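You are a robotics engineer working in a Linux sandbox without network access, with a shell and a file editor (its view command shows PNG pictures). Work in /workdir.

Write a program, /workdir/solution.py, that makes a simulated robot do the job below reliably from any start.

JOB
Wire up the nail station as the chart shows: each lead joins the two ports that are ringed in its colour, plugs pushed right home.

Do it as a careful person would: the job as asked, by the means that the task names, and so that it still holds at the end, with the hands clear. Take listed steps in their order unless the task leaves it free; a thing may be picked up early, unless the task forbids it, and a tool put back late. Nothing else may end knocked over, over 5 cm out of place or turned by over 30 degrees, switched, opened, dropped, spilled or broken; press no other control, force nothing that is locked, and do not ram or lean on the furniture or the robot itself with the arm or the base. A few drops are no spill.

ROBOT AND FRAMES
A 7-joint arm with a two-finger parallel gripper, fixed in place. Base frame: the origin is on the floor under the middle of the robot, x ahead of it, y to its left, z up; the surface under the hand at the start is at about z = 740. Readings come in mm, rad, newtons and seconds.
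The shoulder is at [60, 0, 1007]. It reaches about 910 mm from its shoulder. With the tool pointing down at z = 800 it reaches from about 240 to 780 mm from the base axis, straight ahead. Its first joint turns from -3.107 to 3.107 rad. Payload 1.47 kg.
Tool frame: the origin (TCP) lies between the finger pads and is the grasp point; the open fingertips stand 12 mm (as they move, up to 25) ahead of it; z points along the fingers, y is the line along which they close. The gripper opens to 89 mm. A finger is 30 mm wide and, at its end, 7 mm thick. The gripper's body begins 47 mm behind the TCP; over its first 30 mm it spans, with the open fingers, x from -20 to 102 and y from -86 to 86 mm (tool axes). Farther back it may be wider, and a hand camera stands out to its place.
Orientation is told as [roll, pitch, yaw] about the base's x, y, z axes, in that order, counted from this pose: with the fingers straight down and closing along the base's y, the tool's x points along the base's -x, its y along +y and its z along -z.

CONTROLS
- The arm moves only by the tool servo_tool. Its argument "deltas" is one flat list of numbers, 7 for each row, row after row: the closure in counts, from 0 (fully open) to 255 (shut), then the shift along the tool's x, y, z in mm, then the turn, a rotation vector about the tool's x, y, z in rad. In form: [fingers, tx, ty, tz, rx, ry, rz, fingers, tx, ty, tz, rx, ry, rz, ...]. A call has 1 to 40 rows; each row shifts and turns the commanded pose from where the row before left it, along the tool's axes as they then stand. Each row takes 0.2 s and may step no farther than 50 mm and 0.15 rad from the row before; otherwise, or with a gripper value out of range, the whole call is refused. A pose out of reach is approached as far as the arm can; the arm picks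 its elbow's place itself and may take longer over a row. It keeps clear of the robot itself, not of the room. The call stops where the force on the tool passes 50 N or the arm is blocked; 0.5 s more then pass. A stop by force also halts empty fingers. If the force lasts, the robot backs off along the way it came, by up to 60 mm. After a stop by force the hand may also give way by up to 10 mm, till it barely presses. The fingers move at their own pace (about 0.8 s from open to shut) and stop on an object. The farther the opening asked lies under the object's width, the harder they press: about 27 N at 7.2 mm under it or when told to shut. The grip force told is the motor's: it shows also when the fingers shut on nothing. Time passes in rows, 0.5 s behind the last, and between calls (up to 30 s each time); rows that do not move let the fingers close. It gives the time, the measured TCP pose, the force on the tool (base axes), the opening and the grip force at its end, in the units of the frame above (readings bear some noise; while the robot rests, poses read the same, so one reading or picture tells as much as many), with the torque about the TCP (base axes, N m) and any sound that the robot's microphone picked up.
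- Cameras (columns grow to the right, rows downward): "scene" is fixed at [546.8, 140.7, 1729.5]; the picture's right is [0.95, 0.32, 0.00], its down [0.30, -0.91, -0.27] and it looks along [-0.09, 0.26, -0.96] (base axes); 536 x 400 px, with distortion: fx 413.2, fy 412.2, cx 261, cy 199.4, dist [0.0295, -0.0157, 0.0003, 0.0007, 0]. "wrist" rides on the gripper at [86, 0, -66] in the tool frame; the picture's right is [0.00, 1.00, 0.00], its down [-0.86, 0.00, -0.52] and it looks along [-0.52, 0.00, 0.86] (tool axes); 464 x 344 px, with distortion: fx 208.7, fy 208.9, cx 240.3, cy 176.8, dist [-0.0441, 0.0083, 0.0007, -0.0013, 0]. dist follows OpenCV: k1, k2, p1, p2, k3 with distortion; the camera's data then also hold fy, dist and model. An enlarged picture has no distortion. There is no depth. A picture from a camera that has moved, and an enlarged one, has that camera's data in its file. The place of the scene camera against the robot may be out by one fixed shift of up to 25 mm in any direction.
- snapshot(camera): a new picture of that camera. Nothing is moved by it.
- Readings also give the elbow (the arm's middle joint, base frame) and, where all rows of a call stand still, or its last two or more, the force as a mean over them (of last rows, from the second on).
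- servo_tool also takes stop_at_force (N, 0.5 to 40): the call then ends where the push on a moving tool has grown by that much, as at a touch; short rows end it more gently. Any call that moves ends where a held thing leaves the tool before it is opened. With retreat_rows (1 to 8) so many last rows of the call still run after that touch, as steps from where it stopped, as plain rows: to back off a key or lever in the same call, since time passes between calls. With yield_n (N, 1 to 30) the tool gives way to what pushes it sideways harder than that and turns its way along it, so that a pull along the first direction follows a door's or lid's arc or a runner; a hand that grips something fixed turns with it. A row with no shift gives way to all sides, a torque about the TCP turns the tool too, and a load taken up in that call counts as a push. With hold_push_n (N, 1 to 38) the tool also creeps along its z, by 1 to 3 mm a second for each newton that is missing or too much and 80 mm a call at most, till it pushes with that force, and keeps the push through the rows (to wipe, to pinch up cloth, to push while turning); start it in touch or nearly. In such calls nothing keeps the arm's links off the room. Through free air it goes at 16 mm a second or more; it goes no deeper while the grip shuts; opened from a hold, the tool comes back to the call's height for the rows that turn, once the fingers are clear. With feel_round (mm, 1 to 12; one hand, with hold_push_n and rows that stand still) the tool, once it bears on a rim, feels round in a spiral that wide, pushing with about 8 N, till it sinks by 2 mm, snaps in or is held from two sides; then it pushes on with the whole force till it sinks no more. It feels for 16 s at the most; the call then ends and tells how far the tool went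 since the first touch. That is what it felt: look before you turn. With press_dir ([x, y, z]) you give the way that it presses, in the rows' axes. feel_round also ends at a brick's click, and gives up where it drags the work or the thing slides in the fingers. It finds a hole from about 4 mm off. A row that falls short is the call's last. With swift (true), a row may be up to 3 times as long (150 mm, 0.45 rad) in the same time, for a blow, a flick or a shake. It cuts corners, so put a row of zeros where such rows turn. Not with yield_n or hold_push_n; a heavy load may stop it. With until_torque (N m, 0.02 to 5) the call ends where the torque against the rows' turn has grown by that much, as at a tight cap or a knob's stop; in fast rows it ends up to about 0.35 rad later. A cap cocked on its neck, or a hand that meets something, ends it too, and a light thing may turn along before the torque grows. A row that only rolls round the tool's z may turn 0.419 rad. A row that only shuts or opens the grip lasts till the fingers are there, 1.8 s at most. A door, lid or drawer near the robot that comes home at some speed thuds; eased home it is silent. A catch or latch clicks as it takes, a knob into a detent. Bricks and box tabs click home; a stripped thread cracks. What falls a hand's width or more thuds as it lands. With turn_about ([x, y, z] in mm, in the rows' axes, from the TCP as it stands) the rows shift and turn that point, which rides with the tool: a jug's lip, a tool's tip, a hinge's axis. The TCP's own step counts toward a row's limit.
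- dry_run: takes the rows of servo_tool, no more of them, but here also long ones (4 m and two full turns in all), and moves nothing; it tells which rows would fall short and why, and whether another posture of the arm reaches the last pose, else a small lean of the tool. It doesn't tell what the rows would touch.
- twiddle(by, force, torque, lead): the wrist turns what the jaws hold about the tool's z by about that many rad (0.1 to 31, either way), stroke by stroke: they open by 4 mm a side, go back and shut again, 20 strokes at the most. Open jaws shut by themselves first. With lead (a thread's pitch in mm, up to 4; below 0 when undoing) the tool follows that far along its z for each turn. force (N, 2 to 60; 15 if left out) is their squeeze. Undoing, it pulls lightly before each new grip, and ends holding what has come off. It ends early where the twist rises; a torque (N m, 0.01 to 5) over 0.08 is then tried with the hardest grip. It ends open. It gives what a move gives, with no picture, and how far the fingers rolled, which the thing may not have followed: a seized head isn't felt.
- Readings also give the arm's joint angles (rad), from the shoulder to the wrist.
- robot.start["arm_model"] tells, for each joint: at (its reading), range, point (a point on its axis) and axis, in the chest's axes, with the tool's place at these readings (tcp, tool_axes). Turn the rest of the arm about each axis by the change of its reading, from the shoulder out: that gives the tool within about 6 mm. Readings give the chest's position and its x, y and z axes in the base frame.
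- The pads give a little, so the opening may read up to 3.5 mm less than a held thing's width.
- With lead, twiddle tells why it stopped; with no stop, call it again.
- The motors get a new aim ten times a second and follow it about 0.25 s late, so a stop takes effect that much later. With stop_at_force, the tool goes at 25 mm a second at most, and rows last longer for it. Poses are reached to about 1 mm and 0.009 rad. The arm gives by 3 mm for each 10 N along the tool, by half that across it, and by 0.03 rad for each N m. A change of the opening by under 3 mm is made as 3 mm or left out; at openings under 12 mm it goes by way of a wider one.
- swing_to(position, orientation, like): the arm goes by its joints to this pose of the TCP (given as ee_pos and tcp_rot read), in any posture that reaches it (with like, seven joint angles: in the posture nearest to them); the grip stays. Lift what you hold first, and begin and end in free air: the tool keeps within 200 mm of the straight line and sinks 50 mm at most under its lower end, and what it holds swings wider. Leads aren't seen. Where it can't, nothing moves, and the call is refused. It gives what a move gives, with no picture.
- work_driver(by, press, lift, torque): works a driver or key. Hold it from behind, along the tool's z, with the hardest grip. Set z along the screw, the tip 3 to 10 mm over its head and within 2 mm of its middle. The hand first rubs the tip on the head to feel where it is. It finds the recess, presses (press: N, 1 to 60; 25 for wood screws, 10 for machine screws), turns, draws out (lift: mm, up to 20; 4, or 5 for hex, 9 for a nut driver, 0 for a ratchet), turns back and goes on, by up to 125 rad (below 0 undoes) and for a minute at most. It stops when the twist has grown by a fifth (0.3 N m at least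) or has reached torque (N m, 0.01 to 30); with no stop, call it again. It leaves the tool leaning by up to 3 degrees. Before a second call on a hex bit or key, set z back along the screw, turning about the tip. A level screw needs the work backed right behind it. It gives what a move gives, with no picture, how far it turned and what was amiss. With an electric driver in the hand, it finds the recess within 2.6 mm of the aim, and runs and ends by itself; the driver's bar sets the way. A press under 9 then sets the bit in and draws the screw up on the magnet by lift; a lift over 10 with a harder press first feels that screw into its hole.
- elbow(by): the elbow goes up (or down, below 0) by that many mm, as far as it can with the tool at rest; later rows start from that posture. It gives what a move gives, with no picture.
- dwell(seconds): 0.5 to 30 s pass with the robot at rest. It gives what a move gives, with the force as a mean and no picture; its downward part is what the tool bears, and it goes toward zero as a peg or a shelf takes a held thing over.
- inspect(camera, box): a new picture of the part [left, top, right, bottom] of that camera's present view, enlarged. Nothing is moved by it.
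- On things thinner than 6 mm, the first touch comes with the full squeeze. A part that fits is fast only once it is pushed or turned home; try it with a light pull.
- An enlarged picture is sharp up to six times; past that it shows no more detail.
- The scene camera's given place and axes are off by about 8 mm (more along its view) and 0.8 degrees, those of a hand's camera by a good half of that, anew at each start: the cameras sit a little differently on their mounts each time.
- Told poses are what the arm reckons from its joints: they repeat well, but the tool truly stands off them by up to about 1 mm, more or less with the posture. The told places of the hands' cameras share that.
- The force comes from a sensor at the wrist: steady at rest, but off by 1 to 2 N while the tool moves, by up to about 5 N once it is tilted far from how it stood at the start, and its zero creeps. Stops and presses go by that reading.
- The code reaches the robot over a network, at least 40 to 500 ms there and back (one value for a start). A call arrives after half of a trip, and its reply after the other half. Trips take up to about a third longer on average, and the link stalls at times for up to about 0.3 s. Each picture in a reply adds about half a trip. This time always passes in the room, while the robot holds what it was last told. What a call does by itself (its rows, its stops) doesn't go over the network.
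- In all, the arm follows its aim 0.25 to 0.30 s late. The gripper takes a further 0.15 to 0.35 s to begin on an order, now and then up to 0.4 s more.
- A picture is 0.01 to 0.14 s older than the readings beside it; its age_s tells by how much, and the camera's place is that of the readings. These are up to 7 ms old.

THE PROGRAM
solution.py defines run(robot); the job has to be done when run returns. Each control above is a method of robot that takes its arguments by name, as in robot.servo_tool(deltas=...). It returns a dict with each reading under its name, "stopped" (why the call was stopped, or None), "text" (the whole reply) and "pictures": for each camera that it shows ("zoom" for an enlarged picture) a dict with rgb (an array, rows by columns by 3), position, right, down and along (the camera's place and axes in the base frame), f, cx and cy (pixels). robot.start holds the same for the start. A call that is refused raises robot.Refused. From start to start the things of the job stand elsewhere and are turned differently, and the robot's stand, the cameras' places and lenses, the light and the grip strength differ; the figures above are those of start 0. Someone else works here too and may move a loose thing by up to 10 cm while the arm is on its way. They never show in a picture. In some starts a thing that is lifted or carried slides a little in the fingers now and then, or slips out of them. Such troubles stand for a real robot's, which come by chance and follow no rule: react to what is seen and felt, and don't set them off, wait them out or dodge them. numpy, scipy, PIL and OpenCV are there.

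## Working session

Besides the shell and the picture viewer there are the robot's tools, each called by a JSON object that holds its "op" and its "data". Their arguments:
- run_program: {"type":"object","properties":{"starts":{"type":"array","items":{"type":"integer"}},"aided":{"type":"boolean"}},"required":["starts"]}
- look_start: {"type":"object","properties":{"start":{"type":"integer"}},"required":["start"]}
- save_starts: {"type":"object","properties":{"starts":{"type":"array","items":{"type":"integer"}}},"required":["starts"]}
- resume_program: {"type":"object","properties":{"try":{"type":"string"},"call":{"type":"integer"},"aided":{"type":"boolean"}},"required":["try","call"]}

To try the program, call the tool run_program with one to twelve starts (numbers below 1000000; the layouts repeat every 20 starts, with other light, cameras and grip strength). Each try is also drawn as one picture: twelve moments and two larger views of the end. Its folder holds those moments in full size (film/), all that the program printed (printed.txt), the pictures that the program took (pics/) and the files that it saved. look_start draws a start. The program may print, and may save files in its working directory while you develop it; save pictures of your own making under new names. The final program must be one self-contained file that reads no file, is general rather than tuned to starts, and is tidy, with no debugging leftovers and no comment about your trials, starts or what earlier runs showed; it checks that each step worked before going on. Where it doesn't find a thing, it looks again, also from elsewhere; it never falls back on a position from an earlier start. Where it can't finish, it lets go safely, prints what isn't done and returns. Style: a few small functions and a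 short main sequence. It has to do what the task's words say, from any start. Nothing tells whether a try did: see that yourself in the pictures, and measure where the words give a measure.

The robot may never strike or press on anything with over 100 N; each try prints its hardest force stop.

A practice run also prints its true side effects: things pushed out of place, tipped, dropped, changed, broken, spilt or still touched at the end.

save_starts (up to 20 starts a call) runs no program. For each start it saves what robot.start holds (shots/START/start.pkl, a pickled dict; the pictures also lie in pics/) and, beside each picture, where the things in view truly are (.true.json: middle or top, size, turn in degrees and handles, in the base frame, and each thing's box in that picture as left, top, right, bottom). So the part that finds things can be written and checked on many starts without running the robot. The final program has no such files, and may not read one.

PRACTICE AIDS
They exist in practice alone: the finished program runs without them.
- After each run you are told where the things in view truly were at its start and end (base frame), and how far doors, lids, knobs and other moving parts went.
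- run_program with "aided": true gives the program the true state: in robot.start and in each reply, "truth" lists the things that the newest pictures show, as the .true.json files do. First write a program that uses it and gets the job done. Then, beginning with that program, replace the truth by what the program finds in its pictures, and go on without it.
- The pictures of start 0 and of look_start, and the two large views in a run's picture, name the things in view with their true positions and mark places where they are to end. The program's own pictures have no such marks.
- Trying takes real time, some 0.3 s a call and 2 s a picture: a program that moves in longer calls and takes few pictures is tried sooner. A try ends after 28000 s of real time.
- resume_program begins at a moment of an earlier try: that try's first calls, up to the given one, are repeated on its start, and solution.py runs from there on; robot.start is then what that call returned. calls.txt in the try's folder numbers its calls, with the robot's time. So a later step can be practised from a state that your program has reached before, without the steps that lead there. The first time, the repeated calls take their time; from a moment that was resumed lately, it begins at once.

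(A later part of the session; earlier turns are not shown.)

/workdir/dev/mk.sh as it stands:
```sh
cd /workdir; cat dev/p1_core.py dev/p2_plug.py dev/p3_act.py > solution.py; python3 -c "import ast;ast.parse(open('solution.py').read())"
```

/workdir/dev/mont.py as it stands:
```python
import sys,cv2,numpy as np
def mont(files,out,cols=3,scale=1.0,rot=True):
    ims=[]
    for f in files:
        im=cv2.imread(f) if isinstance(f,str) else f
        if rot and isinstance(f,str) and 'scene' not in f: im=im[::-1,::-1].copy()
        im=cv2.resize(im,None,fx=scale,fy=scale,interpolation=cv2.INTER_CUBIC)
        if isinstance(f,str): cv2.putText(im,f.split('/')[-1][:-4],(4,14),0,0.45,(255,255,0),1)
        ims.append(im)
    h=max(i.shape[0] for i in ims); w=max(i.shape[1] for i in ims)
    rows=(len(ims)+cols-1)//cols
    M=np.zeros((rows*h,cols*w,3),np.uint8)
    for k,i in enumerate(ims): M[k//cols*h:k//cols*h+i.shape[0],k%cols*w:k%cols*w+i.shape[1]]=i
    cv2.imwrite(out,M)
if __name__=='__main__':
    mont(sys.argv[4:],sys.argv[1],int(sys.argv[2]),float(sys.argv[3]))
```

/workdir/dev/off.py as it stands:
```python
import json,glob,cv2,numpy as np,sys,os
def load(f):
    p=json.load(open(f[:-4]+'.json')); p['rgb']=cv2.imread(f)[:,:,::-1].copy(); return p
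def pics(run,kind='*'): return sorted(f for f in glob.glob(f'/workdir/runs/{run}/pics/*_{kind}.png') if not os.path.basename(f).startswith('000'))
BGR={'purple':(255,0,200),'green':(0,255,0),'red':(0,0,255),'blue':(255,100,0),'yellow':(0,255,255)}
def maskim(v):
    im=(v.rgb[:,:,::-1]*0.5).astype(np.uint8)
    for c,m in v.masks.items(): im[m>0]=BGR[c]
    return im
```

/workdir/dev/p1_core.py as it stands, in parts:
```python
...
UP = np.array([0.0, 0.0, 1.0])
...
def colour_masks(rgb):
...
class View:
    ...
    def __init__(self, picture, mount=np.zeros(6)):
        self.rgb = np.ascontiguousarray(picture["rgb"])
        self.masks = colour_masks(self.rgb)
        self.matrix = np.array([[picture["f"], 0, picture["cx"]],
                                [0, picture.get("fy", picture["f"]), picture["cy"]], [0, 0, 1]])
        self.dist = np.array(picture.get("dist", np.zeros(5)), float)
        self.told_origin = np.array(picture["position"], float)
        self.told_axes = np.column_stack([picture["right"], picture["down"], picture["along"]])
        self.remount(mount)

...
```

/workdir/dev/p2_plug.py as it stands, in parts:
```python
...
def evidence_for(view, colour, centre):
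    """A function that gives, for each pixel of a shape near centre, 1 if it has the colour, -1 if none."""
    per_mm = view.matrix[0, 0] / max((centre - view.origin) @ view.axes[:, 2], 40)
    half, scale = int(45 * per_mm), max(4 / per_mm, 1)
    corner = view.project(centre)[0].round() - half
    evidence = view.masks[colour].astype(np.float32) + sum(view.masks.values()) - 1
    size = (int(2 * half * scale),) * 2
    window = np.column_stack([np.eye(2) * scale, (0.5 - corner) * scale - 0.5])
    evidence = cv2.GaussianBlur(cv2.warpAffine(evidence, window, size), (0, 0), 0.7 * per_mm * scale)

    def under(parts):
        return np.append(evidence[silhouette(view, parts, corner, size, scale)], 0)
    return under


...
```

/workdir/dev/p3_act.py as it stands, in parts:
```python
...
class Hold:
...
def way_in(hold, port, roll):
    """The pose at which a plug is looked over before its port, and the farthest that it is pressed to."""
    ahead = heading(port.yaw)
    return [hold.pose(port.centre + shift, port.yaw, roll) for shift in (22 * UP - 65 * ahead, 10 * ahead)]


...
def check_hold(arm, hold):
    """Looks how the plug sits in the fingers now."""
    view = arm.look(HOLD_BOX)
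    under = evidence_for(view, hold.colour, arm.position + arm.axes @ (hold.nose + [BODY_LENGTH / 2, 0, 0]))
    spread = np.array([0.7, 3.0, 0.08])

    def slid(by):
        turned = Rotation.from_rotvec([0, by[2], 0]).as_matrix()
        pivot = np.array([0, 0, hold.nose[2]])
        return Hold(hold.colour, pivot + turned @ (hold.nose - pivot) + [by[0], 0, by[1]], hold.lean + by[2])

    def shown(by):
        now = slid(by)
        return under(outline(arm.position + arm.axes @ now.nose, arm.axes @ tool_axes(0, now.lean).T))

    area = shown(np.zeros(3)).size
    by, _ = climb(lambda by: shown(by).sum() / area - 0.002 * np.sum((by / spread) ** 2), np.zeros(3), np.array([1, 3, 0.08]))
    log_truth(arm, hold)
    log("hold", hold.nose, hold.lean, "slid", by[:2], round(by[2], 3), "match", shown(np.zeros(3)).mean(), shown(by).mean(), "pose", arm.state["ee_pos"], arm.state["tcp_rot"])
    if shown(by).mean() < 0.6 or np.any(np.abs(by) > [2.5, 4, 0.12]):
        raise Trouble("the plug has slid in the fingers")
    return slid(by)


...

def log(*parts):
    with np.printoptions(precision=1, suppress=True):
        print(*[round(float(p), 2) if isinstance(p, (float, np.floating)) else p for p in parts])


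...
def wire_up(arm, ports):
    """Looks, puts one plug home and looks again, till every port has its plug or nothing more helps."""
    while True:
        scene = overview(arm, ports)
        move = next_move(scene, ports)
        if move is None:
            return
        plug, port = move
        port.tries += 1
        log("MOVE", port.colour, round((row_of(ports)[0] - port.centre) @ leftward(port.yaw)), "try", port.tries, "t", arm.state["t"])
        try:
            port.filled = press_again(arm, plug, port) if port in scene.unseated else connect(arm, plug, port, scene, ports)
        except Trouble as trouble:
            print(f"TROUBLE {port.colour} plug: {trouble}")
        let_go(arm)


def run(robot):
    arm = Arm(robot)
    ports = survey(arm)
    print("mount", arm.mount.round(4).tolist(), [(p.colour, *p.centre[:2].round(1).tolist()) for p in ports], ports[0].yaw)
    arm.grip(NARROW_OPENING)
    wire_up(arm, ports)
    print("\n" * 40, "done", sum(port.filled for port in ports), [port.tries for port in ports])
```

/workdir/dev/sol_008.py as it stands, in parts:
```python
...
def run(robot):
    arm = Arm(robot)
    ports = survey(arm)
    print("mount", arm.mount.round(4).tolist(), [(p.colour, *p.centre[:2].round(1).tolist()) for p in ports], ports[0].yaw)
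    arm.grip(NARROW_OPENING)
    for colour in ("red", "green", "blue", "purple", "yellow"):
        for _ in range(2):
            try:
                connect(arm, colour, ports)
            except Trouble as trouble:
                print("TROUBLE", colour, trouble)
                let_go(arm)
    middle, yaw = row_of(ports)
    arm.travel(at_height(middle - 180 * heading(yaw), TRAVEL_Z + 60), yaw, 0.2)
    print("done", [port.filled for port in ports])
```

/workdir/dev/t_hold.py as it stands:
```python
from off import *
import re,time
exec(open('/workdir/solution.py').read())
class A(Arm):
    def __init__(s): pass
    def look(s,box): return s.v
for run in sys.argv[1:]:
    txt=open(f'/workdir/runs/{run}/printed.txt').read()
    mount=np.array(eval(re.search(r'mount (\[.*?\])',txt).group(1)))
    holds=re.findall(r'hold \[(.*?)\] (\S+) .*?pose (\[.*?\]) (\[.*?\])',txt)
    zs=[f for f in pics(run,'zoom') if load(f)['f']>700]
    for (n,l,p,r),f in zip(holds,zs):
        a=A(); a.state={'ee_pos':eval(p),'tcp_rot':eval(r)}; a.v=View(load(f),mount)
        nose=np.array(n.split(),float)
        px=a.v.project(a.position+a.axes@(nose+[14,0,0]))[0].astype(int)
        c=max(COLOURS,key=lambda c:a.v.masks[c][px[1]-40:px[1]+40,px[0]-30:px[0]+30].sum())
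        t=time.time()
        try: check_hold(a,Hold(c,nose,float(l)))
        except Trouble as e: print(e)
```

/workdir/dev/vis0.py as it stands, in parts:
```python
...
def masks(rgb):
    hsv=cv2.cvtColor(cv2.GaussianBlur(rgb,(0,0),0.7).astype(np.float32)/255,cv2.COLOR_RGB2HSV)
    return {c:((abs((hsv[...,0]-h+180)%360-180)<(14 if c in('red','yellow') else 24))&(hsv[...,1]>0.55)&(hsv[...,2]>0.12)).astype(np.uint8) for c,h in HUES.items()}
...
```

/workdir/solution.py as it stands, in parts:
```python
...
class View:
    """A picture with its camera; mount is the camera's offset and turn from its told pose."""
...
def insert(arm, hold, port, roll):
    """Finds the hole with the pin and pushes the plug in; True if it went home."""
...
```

{"op": "run_program", "data": {"starts": [20,39], "aided": true}}

```text
start 20: the program ran to its end; ended at 611 s after 411 calls; force stops 0; side effects: none; picture: runs/010_start20/film.png
truly, at the start (base frame, mm): purple lead middle [122.0, 513.0, 742.0]; purple plug middle [176.0, 611.0, 746.0], turned -49.0 degrees; purple plug middle [227.0, 552.0, 746.0], turned -49.0 degrees; green lead middle [290.0, 440.0, 743.0]; green plug middle [316.0, 549.0, 746.0], turned -34.0 degrees; green plug middle [381.0, 505.0, 746.0], turned -34.0 degrees; red lead middle [448.0, 322.0, 743.0]; red plug middle [440.0, 428.0, 746.0], turned -8.0 degrees; red plug middle [517.0, 418.0, 746.0], turned -8.0 degrees; blue lead middle [476.0, 203.0, 743.0]; blue plug middle [518.0, 309.0, 746.0], turned -41.0 degrees; blue plug middle [577.0, 258.0, 746.0], turned -41.0 degrees; yellow lead middle [532.0, 91.0, 742.0]; yellow plug middle [609.0, 176.0, 746.0], turned -62.0 degrees; yellow plug middle [645.0,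 107.0, 746.0], turned -62.0 degrees
truly, at the end (base frame, mm): purple lead middle [301.0, 537.0, 754.0]; purple plug middle [292.0, 680.0, 766.0], turned -44.0 degrees; purple plug middle [446.0, 527.0, 766.0], turned -45.0 degrees; green lead middle [352.0, 476.0, 752.0]; green plug middle [370.0, 603.0, 767.0], turned -45.0 degrees; green plug middle [476.0, 497.0, 766.0], turned -45.0 degrees; red lead middle [446.0, 380.0, 753.0]; red plug middle [505.0, 467.0, 766.0], turned -45.0 degrees; red plug middle [553.0, 419.0, 766.0], turned -45.0 degrees; blue lead middle [553.0, 274.0, 752.0]; blue plug middle [585.0, 391.0, 766.0], turned -45.0 degrees; blue plug middle [672.0, 304.0, 766.0], turned -45.0 degrees; yellow lead middle [605.0, 225.0, 753.0]; yellow plug middle [615.0, 361.0, 766.0], turned -45.0 degrees; yellow plug middle [742.0, 233.0, 766.0], turned -45.0 degrees
 12.9 27.8
  truth in hand [ 0.7  0.  -0. ] -44.0 90 [781.0, 794.0]
hold [-19.4   0.   22.8] 0.0 slid [-0.7  2.2] -0.01 match 0.51 0.55 pose [320.7, 552.6, 810.8] [0.0, 0.0, 0.79]
set down 1.0 [-0.2  0.3 -0. ]
TROUBLE green plug: the plug has slid in the fingers
seats [('p', -4.0, -0.36), ('p+', -1.0, 0.82), ('g+', -0.5, 0.87), ('g', -4.0, -0.57), ('r+', -1.5, 0.83), ('r+', -1.5, 0.79), ('b+', 0.0, 0.84), ('b+', -0.5, 0.86), ('y+', 0.0, 0.87), ('y+', 1.0, 0.86)]
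overview 0 115 2 [('p', 256, -121, -34, 0.79), ('g', 216, -59, 26, 0.76)]
costs [(0.6, 'p'), (3.2, 'g')]
MOVE purple -112 try 1 t 516.1
hover [269.4 552.  746.5] 10.7 0.81 moved [-0.4 -1.   0. ] -0.36
slant 0.0 0.0 room 127.28 j7 -2.19
down 0 True [ 0.7 -0.2 -0.2] [-0.2 -0.7 -0.1]
width 12.9 27.6
  truth in hand [0.2 0.3 0.1] -45.0 90 [781.0, 795.0]
hold [-18.8   0.   23.1] 0.0 slid [-0.3  0.1] 0.02 match 0.79 0.8 pose [398.0, 478.5, 811.2] [0.002, 0.0, 0.789]
ready [0.1 1.2 0.7] [-0.5 -0.5 -0.2]
  push 4.7 gap 6.8 [ 0.1 -0.4] [-0.3 -0.5]  12.9
  push 7.2 gap 5.5 [ 0.3 -0.5] [-0.7  1.1]  12.9
  push 8.5 gap 3.1 [ 0.1 -0.5] [-0.9  1.2]  12.9
  push 10.5 gap 0.9 [ 0.3 -0.3] [-0.7  1.9] snap 12.9
  push 15.5 gap 0.7 [ 0.3 -0.2] [-0.9  3.7]  12.9
seats [('p+', 0.0, 0.89), ('p+', -1.0, 0.81), ('g+', 0.0, 0.87), ('g', -4.0, -0.58), ('r+', -2.0, 0.85), ('r+', -2.5, 0.8), ('b+', 0.0, 0.84), ('b+', -1.0, 0.86), ('y+', 0.0, 0.88), ('y+', 0.0, 0.91)]
overview 0 115 1 [('g', 216, -59, 25, 0.77)]
costs [(3.2, 'g')]
MOVE green -219 try 3 t 567.6
hover [341.6 568.  746.5] 69.6 0.78 moved [-0.4 -0.4  0. ] -0.6
slant 0.0 0.0 room 52.2 j7 -2.98
down 0 True [ 0.2 -0.2  0. ] [-0.4 -0.6  0. ]
width 12.9 27.7
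  truth in hand [0.5 0.8 0.1] -45.0 90 [781.0, 795.0]
hold [-19.4   0.   23.3] 0.0 slid [-0.9  2.1] -0.03 match 0.59 0.62 pose [321.0, 553.0, 811.4] [-0.002, -0.002, 0.785]
ready [ 0.1 -0.3 -0.8] [-0.3 -0.7 -0.4]
  push 3.4 gap 6.9 [ 0.6 -1.1] [-0.2 -1.1]  12.9
  push 6.7 gap 5.2 [ 0.6 -1.1] [-0.8  0.5]  12.9
  push 10.6 gap 3.6 [ 0.6 -0.9] [-1.8  1.9]  12.9
  push 13.1 gap 1.7 [ 0.5 -1.2] [-2.2  3.2]  12.9
  push 14.9 gap -0.5 [ 0.6 -0.9] [-3.   3.4] snap 12.9
  push 22.0 gap -0.6 [ 0.7 -0.8] [-4.5  5.6]  12.9
seats [('p+', 0.0, 0.9), ('p+', -1.0, 0.81), ('g+', 0.0, 0.87), ('g+', -1.0, 0.83), ('r+', -2.0, 0.85), ('r+', -2.0, 0.8), ('b+', 0.5, 0.84), ('b+', -0.5, 0.86), ('y+', 0.0, 0.88), ('y+', 0.5, 0.91)]
overview 0 115 0 []
costs []








































 done 10 [1, 1, 2, 3, 1, 1, 1, 1, 1, 2]

start 39: the program ran to its end; ended at 487 s after 316 calls; force stops 0; side effects: none; picture: runs/010_start39/film.png
truly, at the start (base frame, mm): purple lead middle [262.0, 456.0, 745.0]; purple plug middle [268.0, 568.0, 746.0], turned -25.0 degrees; purple plug middle [340.0, 535.0, 747.0], turned -23.0 degrees; green lead middle [320.0, 393.0, 743.0]; green plug middle [407.0, 464.0, 746.0], turned -71.0 degrees; green plug middle [433.0, 390.0, 746.0], turned -71.0 degrees; red lead middle [446.0, 228.0, 743.0]; red plug middle [487.0, 332.0, 746.0], turned -42.0 degrees; red plug middle [545.0, 280.0, 746.0], turned -42.0 degrees; blue lead middle [550.0, 230.0, 744.0]; blue plug middle [624.0, 333.0, 746.0], turned -81.0 degrees; blue plug middle [636.0, 256.0, 746.0], turned -81.0 degrees; yellow lead middle [649.0, -22.0, 742.0]; yellow plug middle [683.0, 88.0, 746.0], turned -37.0 degrees; yellow plug middle [745.0, 41.0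, 746.0], turned -37.0 degrees
truly, at the end (base frame, mm): purple lead middle [373.0, 465.0, 755.0]; purple plug middle [362.0, 610.0, 767.0], turned -45.0 degrees; purple plug middle [517.0, 456.0, 766.0], turned -46.0 degrees; green lead middle [421.0, 408.0, 752.0]; green plug middle [440.0, 532.0, 766.0], turned -45.0 degrees; green plug middle [546.0, 426.0, 767.0], turned -45.0 degrees; red lead middle [529.0, 297.0, 752.0]; red plug middle [576.0, 396.0, 766.0], turned -45.0 degrees; red plug middle [624.0, 348.0, 766.0], turned -45.0 degrees; blue lead middle [667.0, 182.0, 753.0]; blue plug middle [656.0, 320.0, 766.0], turned -45.0 degrees; blue plug middle [742.0, 233.0, 766.0], turned -45.0 degrees; yellow lead middle [676.0, 154.0, 753.0]; yellow plug middle [685.0, 290.0, 766.0], turned -45.0 degrees; yellow plug middle [813.0, 162.0, 766.0], turned -45.0 degrees
.7 -0.7] [-3.8  1.6] snap 12.7
  push 30.9 gap -2.0 [ 0.6 -0.7] [-4.9  3.3]  12.7
seats [('p+', 0.0, 0.82), ('p+', -1.5, 0.73), ('g+', -0.5, 0.76), ('g+', -0.5, 0.8), ('r+', -2.0, 0.79), ('r+', -1.5, 0.82), ('b+', -1.0, 0.8), ('b+', -2.0, 0.79), ('y', -4.0, -0.48), ('y', -4.0, -0.4)]
overview 0 115 2 [('y', -340, -133, 9, 0.86), ('y', -263, -144, 8, 0.84)]
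costs [(0.7, 'y'), (0.7, 'y'), (2.0, 'y'), (2.3, 'y')]
MOVE yellow 124 try 1 t 389.3
hover [688.6  97.9 746.5] 53.57 0.87 moved [-0.4 -1.1  0. ] 0.08
slant 0.0 -0.0 room 144.51 j7 1.73
down 0 True [ 0.4  0.  -1. ] [-0.1  0.2 -0.3]
width 12.7 24.8
  truth in hand [-0.7 -1.2 -0. ] -45.0 90 [780.0, 793.0]
hold [-19.3   0.   22.2] 0.0 slid [0.2 0.7] 0.01 match 0.74 0.75 pose [633.4, 239.2, 809.1] [-0.002, -0.002, 0.785]
ready [-0.1  0.1 -1. ] [ 0.2  0.1 -0.6]
  push 2.4 gap 11.2 [-0.1 -1. ] [ 0.9 -1.4]  12.7
  push 7.0 gap 9.5 [-0.1 -0.8] [ 2.7 -0.6]  12.7
  push 6.5 gap 6.4 [-0.1 -0.9] [ 2.1 -0.8]  12.7
  push 12.8 gap 4.7 [-0.1 -0.9] [4.3 1.6]  12.7
  push 19.5 gap 4.0 [-0.4 -0.4] [6.3 3.4]  13.2
  push 14.9 gap -0.3 [-0.1 -0.6] [4.9 1.8] snap 13.2
  push 22.2 gap -0.4 [-0.1 -0.6] [7.7 3.7]  13.2
seats [('p+', -0.5, 0.83), ('p+', -1.5, 0.71), ('g+', -0.5, 0.77), ('g+', -1.0, 0.81), ('r+', -2.5, 0.78), ('r+', -1.5, 0.82), ('b+', -1.5, 0.85), ('b+', -2.0, 0.8), ('y+', -1.0, 0.83), ('y', -4.0, -0.41)]
overview 0 115 1 [('y', -343, -134, -65, 0.89)]
costs [(0.5, 'y')]
MOVE yellow 305 try 1 t 438.2
hover [752.3  48.4 746.5] -19.18 0.9 moved [-0.1 -1.4  0. ] 1.05
slant 0.12 -0.36 room 241.61 j7 3.04
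down 0 True [ 0.7 -0.2 -0.3] [ 0.1  0.2 -0.7]
width 12.7 25.0
  truth in hand [-0.8 -1.5 -0.6] -46.0 90 [779.0, 796.0]
hold [-18.8  -0.   26.5] 0.12 slid [-0.1  0.2] 0.0 match 0.78 0.79 pose [753.4, 115.7, 809.8] [-0.356, -0.11, 0.822]
ready [ 0.7 -0.  -0.4] [ 0.3  0.1 -0.1]
  push 2.4 gap 11.1 [-0.1 -0.3] [ 1.1 -0.4]  13.2
  push 6.6 gap 9.3 [-0.2 -0.3] [2.4 0.6]  13.2
  push 6.8 gap 6.7 [-0.3 -0.4] [2.3 0.5]  12.7
  push 11.8 gap 5.6 [-0.3  0. ] [5.1 1.6]  12.7
  push 18.1 gap 4.1 [-0.3  0.1] [7.6 3. ]  13.2
  push 16.9 gap 0.6 [-0.6 -0.1] [7.2 2.5] snap 13.2
  push 19.7 gap -0.2 [-0.7  0. ] [9.3 3.1]  13.2
seats [('p+', 0.5, 0.79), ('p+', -1.5, 0.75), ('g+', 0.0, 0.75), ('g+', -0.5, 0.81), ('r+', -2.0, 0.78), ('r+', -1.0, 0.81), ('b+', -1.0, 0.83), ('b+', -2.0, 0.79), ('y+', -1.5, 0.83), ('y+', 0.0, 0.89)]
overview 0 115 0 []
costs []








































 done 10 [1, 1, 1, 1, 1, 1, 1, 1, 1, 1]
```

```bash
cd /workdir; grep -E "MOVE|TROUBLE|^hold|set down|stopped|^down" runs/010_start20/printed.txt | cut -c1-100; grep -E "TROUBLE|^hold|set down|stopped" runs/010_start39/printed.txt | cut -c1-80; python3 - <<'EOF'
import glob,sys,os
sys.path.insert(0,'dev')
from off import *
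from mont import mont
exec(open('solution.py').read())
zs=[f for f in pics('010_start20','zoom') if load(f)['f']>700]
vs=[View(load(f)) for f in zs]
g=[i for i,v in enumerate(vs) if v.masks['green'][100:300,180:280].sum()>3000]
print(g)
ims=[]
for i in g[:3]: ims+=[zs[i]]
for i in g[:3]: ims+=[maskim(vs[i])[::-1,::-1].copy()]
mont(ims,'v/a.png',3,0.8)
EOF
```

```text
MOVE red 40 try 1 t 32.9
down 0 True [ 0.5  0.6 -0.3] [-0.1  0.  -0. ]
hold [-18.8   0.   23. ] 0.0 slid [-0.3  2. ] -0.02 match 0.77 0.81 pose [504.3, 369.7, 810.7] [0.0,
MOVE green -219 try 1 t 74.5
down 0 True [-0.6  0.1 -0.5] [-0.3 -0.  -0. ]
hold [-19.6  -0.   22.6] 0.0 slid [-0.9  0.9] -0.03 match 0.46 0.47 pose [320.7, 552.5, 810.6] [0.00
set down 1.0 [ 0.2  0.8 -0.2]
TROUBLE green plug: the plug has slid in the fingers
MOVE red -28 try 1 t 106.5
down 0 True [-0.   0.3 -0.4] [-0.5 -0.2  0. ]
hold [-19.2  -0.   23. ] 0.0 slid [-0.4  1.8] 0.0 match 0.62 0.66 pose [457.4, 418.4, 811.0] [0.002,
MOVE green -70 try 1 t 145.3
down 0 True [ 0.6 -0.2 -0.4] [-0.4 -0.1 -0.4]
hold [-19.3   0.   22.8] 0.0 slid [-0.7  1.5] -0.02 match 0.38 0.39 pose [427.0, 447.7, 810.3] [0.00
set down 1.0 [ 0.2 -0.6 -0.3]
TROUBLE green plug: the plug has slid in the fingers
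MOVE blue 82 try 1 t 178.4
down 0 True [-0.1 -0.1  0. ] [-0.3 -0.2 -0.1]
hold [-19.6  -0.   23.3] 0.0 slid [-0.  -0.4] 0.01 match 0.76 0.76 pose [534.0, 339.3, 810.8] [0.0, 
MOVE blue 205 try 1 t 219.3
down 0 True [ 0.1  0.4 -0.3] [-0.2 -0.2 -0.2]
hold [-19.2  -0.   22.9] 0.0 slid [ 0.1 -0.3] -0.0 match 0.84 0.84 pose [620.5, 252.6, 810.8] [0.002
MOVE purple -329 try 1 t 263.5
down 0 True [-0.3 -0.2 -0.7] [-0.2 -0.2 -0.2]
hold [-20.1  -0.   24. ] 0.05 slid [-0.4  0.6] 0.01 match 0.78 0.79 pose [243.9, 626.5, 810.7] [0.14
MOVE yellow 124 try 1 t 313.9
down 0 True [ 0.1  0.8 -0.7] [-0.3 -0.3 -0.1]
hold [-19.1  -0.   22.6] 0.0 slid [0.2 0.2] 0.01 match 0.86 0.87 pose [564.8, 310.3, 810.3] [0.002, 
MOVE yellow 305 try 1 t 361.4
down 0 True [-0.1  0.1 -0.5] [-0.2 -0.4 -0.2]
set down 1.0 [-0.3 -0.3 -0.1]
TROUBLE yellow plug: the wrist cannot turn the plug to its port
MOVE yellow 305 try 2 t 393.1
down 0 True [-0.2  0.3 -0.5] [-0.5 -0.4  0.1]
hold [-19.8  -0.   24.4] 0.05 slid [ 0.2 -0.3] 0.02 match 0.77 0.77 pose [689.4, 183.4, 811.4] [-0.1
MOVE green -70 try 2 t 443.9
down 0 True [-0.4  0.   0.2] [-0.3 -0.7 -0.2]
hold [-19.7  -0.   23.3] 0.0 slid [-0.8  1.6] -0.03 match 0.62 0.63 pose [426.6, 447.4, 811.0] [0.00
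MOVE green -219 try 2 t 484.6
down 0 True [ 0.3  0.1 -0.4] [-0.4 -0.5  0.3]
hold [-19.4   0.   22.8] 0.0 slid [-0.7  2.2] -0.01 match 0.51 0.55 pose [320.7, 552.6, 810.8] [0.0,
set down 1.0 [-0.2  0.3 -0. ]
TROUBLE green plug: the plug has slid in the fingers
MOVE purple -112 try 1 t 516.1
down 0 True [ 0.7 -0.2 -0.2] [-0.2 -0.7 -0.1]
hold [-18.8   0.   23.1] 0.0 slid [-0.3  0.1] 0.02 match 0.79 0.8 pose [398.0, 478.5, 811.2] [0.002,
MOVE green -219 try 3 t 567.6
down 0 True [ 0.2 -0.2  0. ] [-0.4 -0.6  0. ]
hold [-19.4   0.   23.3] 0.0 slid [-0.9  2.1] -0.03 match 0.59 0.62 pose [321.0, 553.0, 811.4] [-0.0
hold [-19.5  -0.   22.9] 0.0 slid [-0.6  1. ] 0.0 match 0.64 0.66 pose [389.7, 4
hold [-19.9  -0.   24.4] 0.04 slid [-0.2  0.2] 0.02 match 0.78 0.79 pose [686.0,
hold [-18.8  -0.   23.2] 0.0 slid [-0.1  0.1] 0.01 match 0.8 0.81 pose [603.1, 2
hold [-19.1  -0.   23.5] 0.0 slid [0.  0.2] 0.02 match 0.81 0.82 pose [573.2, 29
hold [-18.9  -0.   23. ] 0.0 slid [-0.   0.3] 0.0 match 0.8 0.81 pose [525.6, 34
hold [-19.2  -0.   23. ] 0.0 slid [-1.   1.8] -0.03 match 0.66 0.68 pose [495.5,
hold [-19.   -0.   23.1] 0.0 slid [-0.   1.5] -0.0 match 0.72 0.76 pose [466.0, 
hold [-19.4  -0.   23.6] 0.0 slid [-0.7  2.2] -0.04 match 0.59 0.62 pose [310.7,
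hold [-19.3   0.   22.2] 0.0 slid [0.2 0.7] 0.01 match 0.74 0.75 pose [633.4, 23
hold [-18.8  -0.   26.5] 0.12 slid [-0.1  0.2] 0.0 match 0.78 0.79 pose [753.4, 
[1, 3, 9, 10, 12]
```

View /workdir/v/a.png

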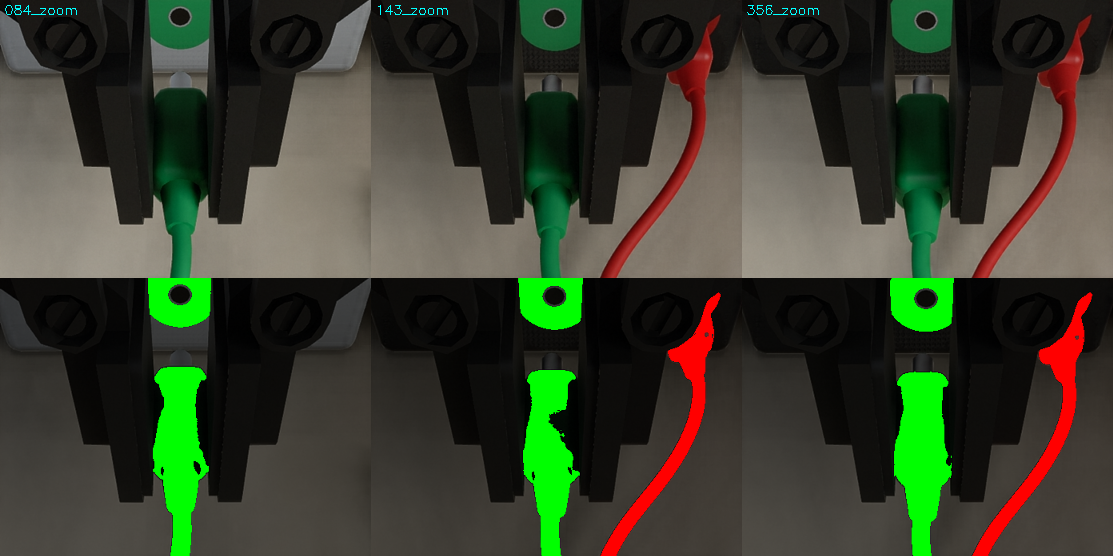

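```bash
cd /workdir && python3 - <<'EOF'
s=open('dev/p1_core.py').read()
s=s.replace('''        self.masks = colour_masks(self.rgb)
''','''        self.masks = colour_masks(self.rgb)
        value = self.rgb.max(axis=2)
        self.blank = (sum(self.masks.values()) == 0) & (value > 0.4 * np.percentile(value, 80))
''')
open('dev/p1_core.py','w').write(s)
s=open('dev/p2_plug.py').read()
s=s.replace('''    evidence = view.masks[colour].astype(np.float32) + sum(view.masks.values()) - 1
''','''    evidence = view.masks[colour].astype(np.float32) - view.blank
''')
s=s.replace('''    """A function that gives, for each pixel of a shape near centre, 1 if it has the colour, -1 if none."""''','''    """A function that rates each pixel of a shape near centre: 1 for the colour, -1 for bare ground."""''')
open('dev/p2_plug.py','w').write(s)
s=open('dev/p3_act.py').read()
s=s.replace('''        print(*[round(float(p), 2) if isinstance(p, (float, np.floating)) else p for p in parts])''','''        with open("log.txt", "a") as file:
            print(*[round(float(p), 2) if isinstance(p, (float, np.floating)) else p for p in parts], file=file)''')
s=s.replace('''            print(f"TROUBLE {port.colour} plug: {trouble}")''','''            print(f"{port.colour} plug: {trouble}")
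            log("TROUBLE", port.colour, trouble)''')
s=s.replace('''    print("mount", arm''','''    log("mount", arm''').replace('''print("\\n" * 40, "done"''','''print("done"''')
s=s.replace('''shown(by).mean() < 0.6 or''','''shown(by).mean() < 0.4 or''')
open('dev/p3_act.py','w').write(s)
s=open('dev/t_hold.py').read()
s=s.replace("class A(Arm):","""def log(*parts):
    with np.printoptions(precision=1, suppress=True): print(*[round(float(p), 2) if isinstance(p, (float, np.floating)) else p for p in parts])
class A(Arm):""").replace("txt=open(f'/workdir/runs/{run}/printed.txt').read()","txt=open(f'/workdir/runs/{run}/'+('log.txt' if os.path.exists(f'/workdir/runs/{run}/log.txt') else 'printed.txt')).read()")
open('dev/t_hold.py','w').write(s)
EOF
sh dev/mk.sh; cd dev;  python3 t_hold.py 008_start19 010_start20 010_start39 | sed 's/.*slid/slid/; s/pose.*//' | paste - - -
```

```text
slid [ 0.3 -0.2] -0.02 match 0.81 0.8 	slid [ 0.4 -0.7] 0.01 match 0.78 0.78 	slid [0.3 0.2] -0.01 match 0.79 0.78 
slid [ 0.4 -1.2] -0.0 match 0.84 0.83 	slid [ 0.3 -0.4] 0.03 match 0.85 0.86 	slid [ 0.6 -0.7] 0.0 match 0.83 0.83 
slid [ 0.5 -1. ] 0.01 match 0.79 0.78 	slid [ 0.4 -0. ] -0.01 match 0.84 0.83 	slid [ 1.  -9.9] -0.37 match 0.83 0.72 
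slid in the fingers	slid [0.4 0.9] 0.01 match 0.83 0.86 	slid [-0.1 -0.6] 0.01 match 0.68 0.68 
slid [0.1 1. ] -0.01 match 0.75 0.77 	slid [-0.2  0.6] -0.01 match 0.64 0.64 	slid [ 0.1 -0.9] 0.02 match 0.83 0.84 
slid [ 0.5 -0.7] 0.01 match 0.88 0.87 	slid [ 0.2 -0.1] -0.0 match 0.84 0.84 	slid [ 0.6 -0.4] 0.01 match 0.89 0.88 
slid [ 0.5 -1. ] -0.01 match 0.84 0.83 	slid [0.1 0.4] -0.02 match 0.77 0.76 	slid [0.1 0.8] 0.0 match 0.7 0.72 
slid [ 0.3 -0.8] 0.02 match 0.85 0.85 	slid [0.  0.5] 0.01 match 0.74 0.76 	slid [0. 0.] 0.0 match 0.77 0.77 
slid [ 0.3 -0.4] 0.02 match 0.84 0.84 	slid [ 0.1 -0.5] 0.01 match 0.85 0.85 	slid [ 0.3 -0.3] 0.01 match 0.85 0.85 
slid [ 0.4 -0.3] 0.02 match 0.84 0.84 	slid [0.  0.5] -0.02 match 0.78 0.78 	slid [0.4 0.8] -0.01 match 0.82 0.83 
slid [0.2 0.6] -0.01 match 0.75 0.76 	slid [0.5 0.2] -0.0 match 0.82 0.82 	slid [ 0.4 -1.4] -0.03 match 0.85 0.83 
```

```bash
cd /workdir && python3 - <<'EOF'
s=open('dev/p3_act.py').read()
s=s.replace('''lambda by: shown(by).sum() / area''','''lambda by: np.sum(shown(by) - 0.2) / area''')
s=s.replace('22 * UP - 65 * ahead','22 * UP - 78 * ahead')
open('dev/p3_act.py','w').write(s)
EOF
sh dev/mk.sh; cd dev;  python3 t_hold.py 008_start19 010_start20 010_start39 | sed 's/.*slid/slid/; s/pose.*//' | paste - - -
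```

```text
slid [-0.  -0.5] 0.04 match 0.81 0.83 	slid [-0.2 -0.8] 0.06 match 0.78 0.81 	slid [-0.1 -0.3] 0.04 match 0.79 0.81 
slid [-0.1 -1.3] 0.05 match 0.84 0.86 	slid [ 0.1 -0.8] 0.07 match 0.85 0.88 	slid [ 0.1 -0.6] 0.04 match 0.83 0.85 
slid [-0.  -0.9] 0.04 match 0.79 0.8 	slid [ 0.2 -0.1] 0.02 match 0.84 0.84 	slid [ 0.1 -2. ] -0.01 match 0.83 0.83 
slid [-0.  1.] 0.04 match 0.83 0.88 	slid [-0.3 -0.9] 0.06 match 0.68 0.69 	slid [-0.1  0.7] 0.05 match 0.75 0.79 
slid [-0.4  0.4] 0.03 match 0.64 0.66 	slid [-0. -1.] 0.05 match 0.83 0.85 	slid [ 0.2 -1. ] 0.04 match 0.88 0.89 
slid [-0.  -0.4] 0.06 match 0.84 0.86 	slid [ 0.1 -0.1] 0.05 match 0.89 0.91 	slid [ 0.1 -1. ] 0.04 match 0.84 0.85 
slid [-0.3  0.4] 0.02 match 0.77 0.78 	slid [-0.3  0.9] 0.05 match 0.7 0.74 	slid [-0.  -0.7] 0.06 match 0.85 0.87 
slid [-0.2  0.3] 0.05 match 0.74 0.77 	slid [-0.2  0.1] 0.03 match 0.77 0.79 	slid [ 0.  -0.5] 0.06 match 0.84 0.87 
slid [-0.1 -0.6] 0.06 match 0.85 0.88 	slid [-0.1 -0.1] 0.05 match 0.85 0.87 	slid [ 0.2 -0.4] 0.05 match 0.84 0.86 
slid [-0.3 -0. ] 0.04 match 0.78 0.8 	slid [0.  0.9] 0.04 match 0.82 0.85 	slid [-0.3  0.8] 0.03 match 0.75 0.77 
slid [0.1 0.3] 0.03 match 0.82 0.84 	slid [ 0.3 -1.2] 0.02 match 0.85 0.86 	
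```

{"op": "run_program", "data": {"starts": [21,22,23,24,25,26], "aided": true}}

```text
start 21: the program ran to its end; ended at 939 s after 698 calls; force stops 0; side effects: none; picture: runs/011_start21/film.png
truly, at the start (base frame, mm): purple lead middle [132.0, 452.0, 743.0]; purple plug middle [221.0, 521.0, 746.0], turned -72.0 degrees; purple plug middle [244.0, 447.0, 746.0], turned -72.0 degrees; green lead middle [271.0, 308.0, 743.0]; green plug middle [294.0, 418.0, 746.0], turned -32.0 degrees; green plug middle [360.0, 376.0, 746.0], turned -32.0 degrees; red lead middle [403.0, 182.0, 744.0]; red plug middle [429.0, 291.0, 746.0], turned -33.0 degrees; red plug middle [494.0, 248.0, 747.0], turned -34.0 degrees; blue lead middle [465.0, 151.0, 743.0]; blue plug middle [547.0, 231.0, 746.0], turned -65.0 degrees; blue plug middle [578.0, 160.0, 746.0], turned -67.0 degrees; yellow lead middle [574.0, -80.0, 743.0]; yellow plug middle [551.0, 32.0, 746.0], turned -9.0 degrees; yellow plug middle [628.0, 21.0, 746.0], turned -9.0 degrees
truly, at the end (base frame, mm): purple lead middle [267.0, 429.0, 752.0]; purple plug middle [257.0, 575.0, 766.0], turned -45.0 degrees; purple plug middle [410.0, 420.0, 765.0], turned -46.0 degrees; green lead middle [316.0, 371.0, 751.0]; green plug middle [334.0, 497.0, 766.0], turned -45.0 degrees; green plug middle [440.0, 391.0, 766.0], turned -45.0 degrees; red lead middle [422.0, 262.0, 751.0]; red plug middle [470.0, 361.0, 765.0], turned -45.0 degrees; red plug middle [518.0, 313.0, 766.0], turned -45.0 degrees; blue lead middle [517.0, 167.0, 752.0]; blue plug middle [549.0, 285.0, 766.0], turned -45.0 degrees; blue plug middle [636.0, 198.0, 766.0], turned -45.0 degrees; yellow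 lead middle [629.0, -8.0, 747.0]; yellow plug middle [539.0, 52.0, 746.0], turned 20.0 degrees; yellow plug middle [707.0, 127.0, 766.0], turned -44.0 degrees
yellow plug: the lead is caught
yellow plug: the lead is caught
yellow plug: the lead is caught
yellow plug: the lead is caught
yellow plug: the lead is caught
yellow plug: the lead is caught
done 7 [1, 1, 1, 1, 1, 1, 1, 6, 6, 6]

start 22: the program ran to its end; ended at 629 s after 438 calls; force stops 0; side effects: none; picture: runs/011_start22/film.png
truly, at the start (base frame, mm): purple lead middle [130.0, 424.0, 743.0]; purple plug middle [200.0, 512.0, 746.0], turned -59.0 degrees; purple plug middle [240.0, 445.0, 746.0], turned -59.0 degrees; green lead middle [277.0, 309.0, 743.0]; green plug middle [369.0, 372.0, 746.0], turned -75.0 degrees; green plug middle [388.0, 297.0, 746.0], turned -79.0 degrees; red lead middle [379.0, 240.0, 744.0]; red plug middle [438.0, 343.0, 746.0], turned -47.0 degrees; red plug middle [476.0, 278.0, 747.0], turned -45.0 degrees; blue lead middle [447.0, 161.0, 744.0]; blue plug middle [504.0, 252.0, 746.0], turned -54.0 degrees; blue plug middle [561.0, 199.0, 746.0], turned -55.0 degrees; yellow lead middle [570.0, 4.0, 743.0]; yellow plug middle [664.0, 68.0, 746.0], turned -76.0 degrees; yellow plug middle [683.0, -7.0, 746.0], turned -76.0 degrees
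truly, at the end (base frame, mm): purple lead middle [302.0, 394.0, 752.0]; purple plug middle [292.0, 539.0, 766.0], turned -45.0 degrees; purple plug middle [446.0, 385.0, 765.0], turned -46.0 degrees; green lead middle [349.0, 337.0, 750.0]; green plug middle [370.0, 461.0, 765.0], turned -45.0 degrees; green plug middle [475.0, 355.0, 765.0], turned -45.0 degrees; red lead middle [440.0, 222.0, 747.0]; red plug middle [505.0, 325.0, 765.0], turned -45.0 degrees; red plug middle [503.0, 272.0, 747.0], turned -19.0 degrees; blue lead middle [538.0, 135.0, 748.0]; blue plug middle [519.0, 278.0, 747.0], turned -15.0 degrees; blue plug middle [671.0, 162.0, 766.0], turned -45.0 degrees; yellow lead middle [607.0, 83.0, 752.0]; yellow plug middle [614.0, 219.0, 766.0], turned -45.0 degrees; yellow plug middle [742.0, 92.0, 766.0], turned -45.0 degrees
blue plug: the fingers met something beside the plug
blue plug: the fingers met something beside the plug
blue plug: the fingers met something beside the plug
blue plug: the fingers met something beside the plug
blue plug: the fingers met something beside the plug
blue plug: the fingers met something beside the plug
red plug: the fingers met something beside the plug
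red plug: the fingers met something beside the plug
red plug: the fingers met something beside the plug
red plug: the fingers met something beside the plug
red plug: the fingers met something beside the plug
red plug: the fingers met something beside the plug
done 8 [1, 1, 1, 1, 1, 6, 6, 1, 1, 1]

start 23: the program ran to its end; ended at 1099 s after 757 calls; force stops 0; side effects: none; picture: runs/011_start23/film.png
truly, at the start (base frame, mm): purple lead middle [162.0, 406.0, 743.0]; purple plug middle [188.0, 516.0, 746.0], turned -33.0 degrees; purple plug middle [253.0, 473.0, 746.0], turned -33.0 degrees; green lead middle [263.0, 380.0, 743.0]; green plug middle [333.0, 479.0, 746.0], turned -75.0 degrees; green plug middle [354.0, 404.0, 746.0], turned -74.0 degrees; red lead middle [381.0, 293.0, 743.0]; red plug middle [459.0, 374.0, 746.0], turned -64.0 degrees; red plug middle [493.0, 304.0, 746.0], turned -64.0 degrees; blue lead middle [505.0, 156.0, 743.0]; blue plug middle [560.0, 256.0, 746.0], turned -49.0 degrees; blue plug middle [612.0, 198.0, 746.0], turned -49.0 degrees; yellow lead middle [644.0, 15.0, 743.0]; yellow plug middle [696.0, 116.0, 746.0], turned -47.0 degrees; yellow plug middle [749.0, 59.0, 746.0], turned -47.0 degrees
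truly, at the end (base frame, mm): purple lead middle [310.0, 403.0, 747.0]; purple plug middle [252.0, 534.0, 746.0], turned 1.0 degrees; purple plug middle [446.0, 456.0, 766.0], turned -46.0 degrees; green lead middle [374.0, 392.0, 752.0]; green plug middle [370.0, 532.0, 766.0], turned -45.0 degrees; green plug middle [476.0, 426.0, 766.0], turned -45.0 degrees; red lead middle [454.0, 301.0, 751.0]; red plug middle [505.0, 396.0, 766.0], turned -45.0 degrees; red plug middle [553.0, 348.0, 765.0], turned -45.0 degrees; blue lead middle [553.0, 203.0, 751.0]; blue plug middle [585.0, 320.0, 766.0], turned -45.0 degrees; blue plug middle [672.0, 233.0, 766.0], turned -45.0 degrees; yellow lead middle [605.0, 155.0, 753.0]; yellow plug middle [614.0, 290.0, 765.0], turned -45.0 degrees; yellow plug middle [742.0, 162.0, 766.0], turned -45.0 degrees
purple plug: the wrist cannot turn the plug to its port
purple plug: the wrist cannot turn the plug to its port
purple plug: the wrist cannot turn the plug to its port
purple plug: the wrist cannot turn the plug to its port
purple plug: the wrist cannot turn the plug to its port
purple plug: the wrist cannot turn the plug to its port
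done 6 [1, 6, 6, 1, 1, 1, 6, 1, 6, 1]

start 24: the program ran to its end; ended at 521 s after 320 calls; force stops 0; side effects: none; picture: runs/011_start24/film.png
truly, at the start (base frame, mm): purple lead middle [272.0, 506.0, 743.0]; purple plug middle [304.0, 613.0, 746.0], turned -37.0 degrees; purple plug middle [366.0, 566.0, 746.0], turned -37.0 degrees; green lead middle [330.0, 336.0, 743.0]; green plug middle [367.0, 442.0, 746.0], turned -40.0 degrees; green plug middle [427.0, 392.0, 746.0], turned -40.0 degrees; red lead middle [500.0, 257.0, 743.0]; red plug middle [497.0, 370.0, 746.0], turned -19.0 degrees; red plug middle [571.0, 345.0, 746.0], turned -19.0 degrees; blue lead middle [602.0, 181.0, 743.0]; blue plug middle [637.0, 289.0, 746.0], turned -38.0 degrees; blue plug middle [699.0, 241.0, 747.0], turned -38.0 degrees; yellow lead middle [655.0, 145.0, 744.0]; yellow plug middle [745.0, 214.0, 746.0], turned -73.0 degrees; yellow plug middle [769.0, 140.0, 746.0], turned -72.0 degrees
truly, at the end (base frame, mm): purple lead middle [337.0, 501.0, 753.0]; purple plug middle [327.0, 645.0, 766.0], turned -44.0 degrees; purple plug middle [481.0, 491.0, 766.0], turned -46.0 degrees; green lead middle [387.0, 441.0, 751.0]; green plug middle [405.0, 567.0, 765.0], turned -45.0 degrees; green plug middle [511.0, 461.0, 766.0], turned -45.0 degrees; red lead middle [491.0, 334.0, 751.0]; red plug middle [541.0, 432.0, 765.0], turned -45.0 degrees; red plug middle [589.0, 383.0, 765.0], turned -45.0 degrees; blue lead middle [579.0, 270.0, 752.0]; blue plug middle [620.0, 355.0, 766.0], turned -45.0 degrees; blue plug middle [707.0, 268.0, 766.0], turned -45.0 degrees; yellow lead middle [637.0, 199.0, 755.0]; yellow plug middle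 [650.0, 326.0, 766.0], turned -45.0 degrees; yellow plug middle [778.0, 198.0, 766.0], turned -45.0 degrees
done 10 [1, 1, 1, 1, 1, 1, 1, 1, 1, 1]

start 25: the program ran to its end; ended at 524 s after 375 calls; force stops 0; side effects: none; picture: runs/011_start25/film.png
truly, at the start (base frame, mm): purple lead middle [101.0, 536.0, 742.0]; purple plug middle [129.0, 644.0, 746.0], turned -35.0 degrees; purple plug middle [193.0, 599.0, 746.0], turned -35.0 degrees; green lead middle [251.0, 428.0, 743.0]; green plug middle [303.0, 527.0, 746.0], turned -48.0 degrees; green plug middle [356.0, 470.0, 746.0], turned -48.0 degrees; red lead middle [363.0, 314.0, 743.0]; red plug middle [371.0, 426.0, 746.0], turned -24.0 degrees; red plug middle [442.0, 394.0, 746.0], turned -24.0 degrees; blue lead middle [481.0, 238.0, 743.0]; blue plug middle [512.0, 348.0, 746.0], turned -36.0 degrees; blue plug middle [575.0, 303.0, 746.0], turned -36.0 degrees; yellow lead middle [485.0, 84.0, 737.0]; yellow plug middle [555.0, 174.0, 746.0], turned -58.0 degrees; yellow plug middle [596.0, 108.0, 746.0], turned -58.0 degrees
truly, at the end (base frame, mm): purple lead middle [267.0, 571.0, 754.0]; purple plug middle [257.0, 716.0, 766.0], turned -45.0 degrees; purple plug middle [410.0, 562.0, 766.0], turned -46.0 degrees; green lead middle [316.0, 512.0, 751.0]; green plug middle [334.0, 638.0, 766.0], turned -45.0 degrees; green plug middle [440.0, 532.0, 765.0], turned -45.0 degrees; red lead middle [422.0, 403.0, 751.0]; red plug middle [470.0, 502.0, 766.0], turned -45.0 degrees; red plug middle [518.0, 454.0, 765.0], turned -45.0 degrees; blue lead middle [514.0, 354.0, 793.0]; blue plug middle [549.0, 426.0, 766.0], turned -45.0 degrees; blue plug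 middle [636.0, 339.0, 766.0], turned -46.0 degrees; yellow lead middle [571.0, 260.0, 751.0]; yellow plug middle [579.0, 396.0, 766.0], turned -45.0 degrees; yellow plug middle [707.0, 269.0, 766.0], turned -45.0 degrees
purple plug: the wrist cannot turn the plug to its port
done 10 [1, 2, 1, 1, 1, 1, 1, 1, 1, 2]

start 26: the program ran to its end; ended at 457 s after 358 calls; force stops 0; side effects: none; picture: runs/011_start26/film.png
truly, at the start (base frame, mm): purple lead middle [158.0, 563.0, 744.0]; purple plug middle [253.0, 622.0, 746.0], turned -78.0 degrees; purple plug middle [269.0, 546.0, 747.0], turned -80.0 degrees; green lead middle [255.0, 516.0, 743.0]; green plug middle [353.0, 570.0, 746.0], turned -81.0 degrees; green plug middle [364.0, 493.0, 746.0], turned -82.0 degrees; red lead middle [401.0, 342.0, 743.0]; red plug middle [465.0, 434.0, 746.0], turned -55.0 degrees; red plug middle [510.0, 370.0, 746.0], turned -55.0 degrees; blue lead middle [495.0, 228.0, 743.0]; blue plug middle [569.0, 315.0, 746.0], turned -60.0 degrees; blue plug middle [607.0, 247.0, 746.0], turned -60.0 degrees; yellow lead middle [551.0, 65.0, 742.0]; yellow plug middle [643.0, 133.0, 746.0], turned -74.0 degrees; yellow plug middle [665.0, 58.0, 746.0], turned -74.0 degrees
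truly, at the end (base frame, mm): purple lead middle [336.0, 502.0, 753.0]; purple plug middle [327.0, 645.0, 766.0], turned -45.0 degrees; purple plug middle [481.0, 491.0, 765.0], turned -45.0 degrees; green lead middle [380.0, 448.0, 750.0]; green plug middle [405.0, 567.0, 766.0], turned -45.0 degrees; green plug middle [511.0, 461.0, 765.0], turned -45.0 degrees; red lead middle [492.0, 333.0, 752.0]; red plug middle [541.0, 432.0, 766.0], turned -45.0 degrees; red plug middle [589.0, 383.0, 765.0], turned -45.0 degrees; blue lead middle [588.0, 238.0, 752.0]; blue plug middle [620.0, 355.0, 766.0], turned -45.0 degrees; blue plug middle [707.0, 268.0, 766.0], turned -45.0 degrees; yellow lead middle [640.0, 190.0, 753.0]; yellow plug middle [650.0, 326.0, 766.0], turned -45.0 degrees; yellow plug middle [777.0, 197.0, 765.0], turned -46.0 degrees
yellow plug: the wrist cannot turn the plug to its port
done 10 [1, 1, 1, 1, 1, 1, 1, 1, 1, 3]
```

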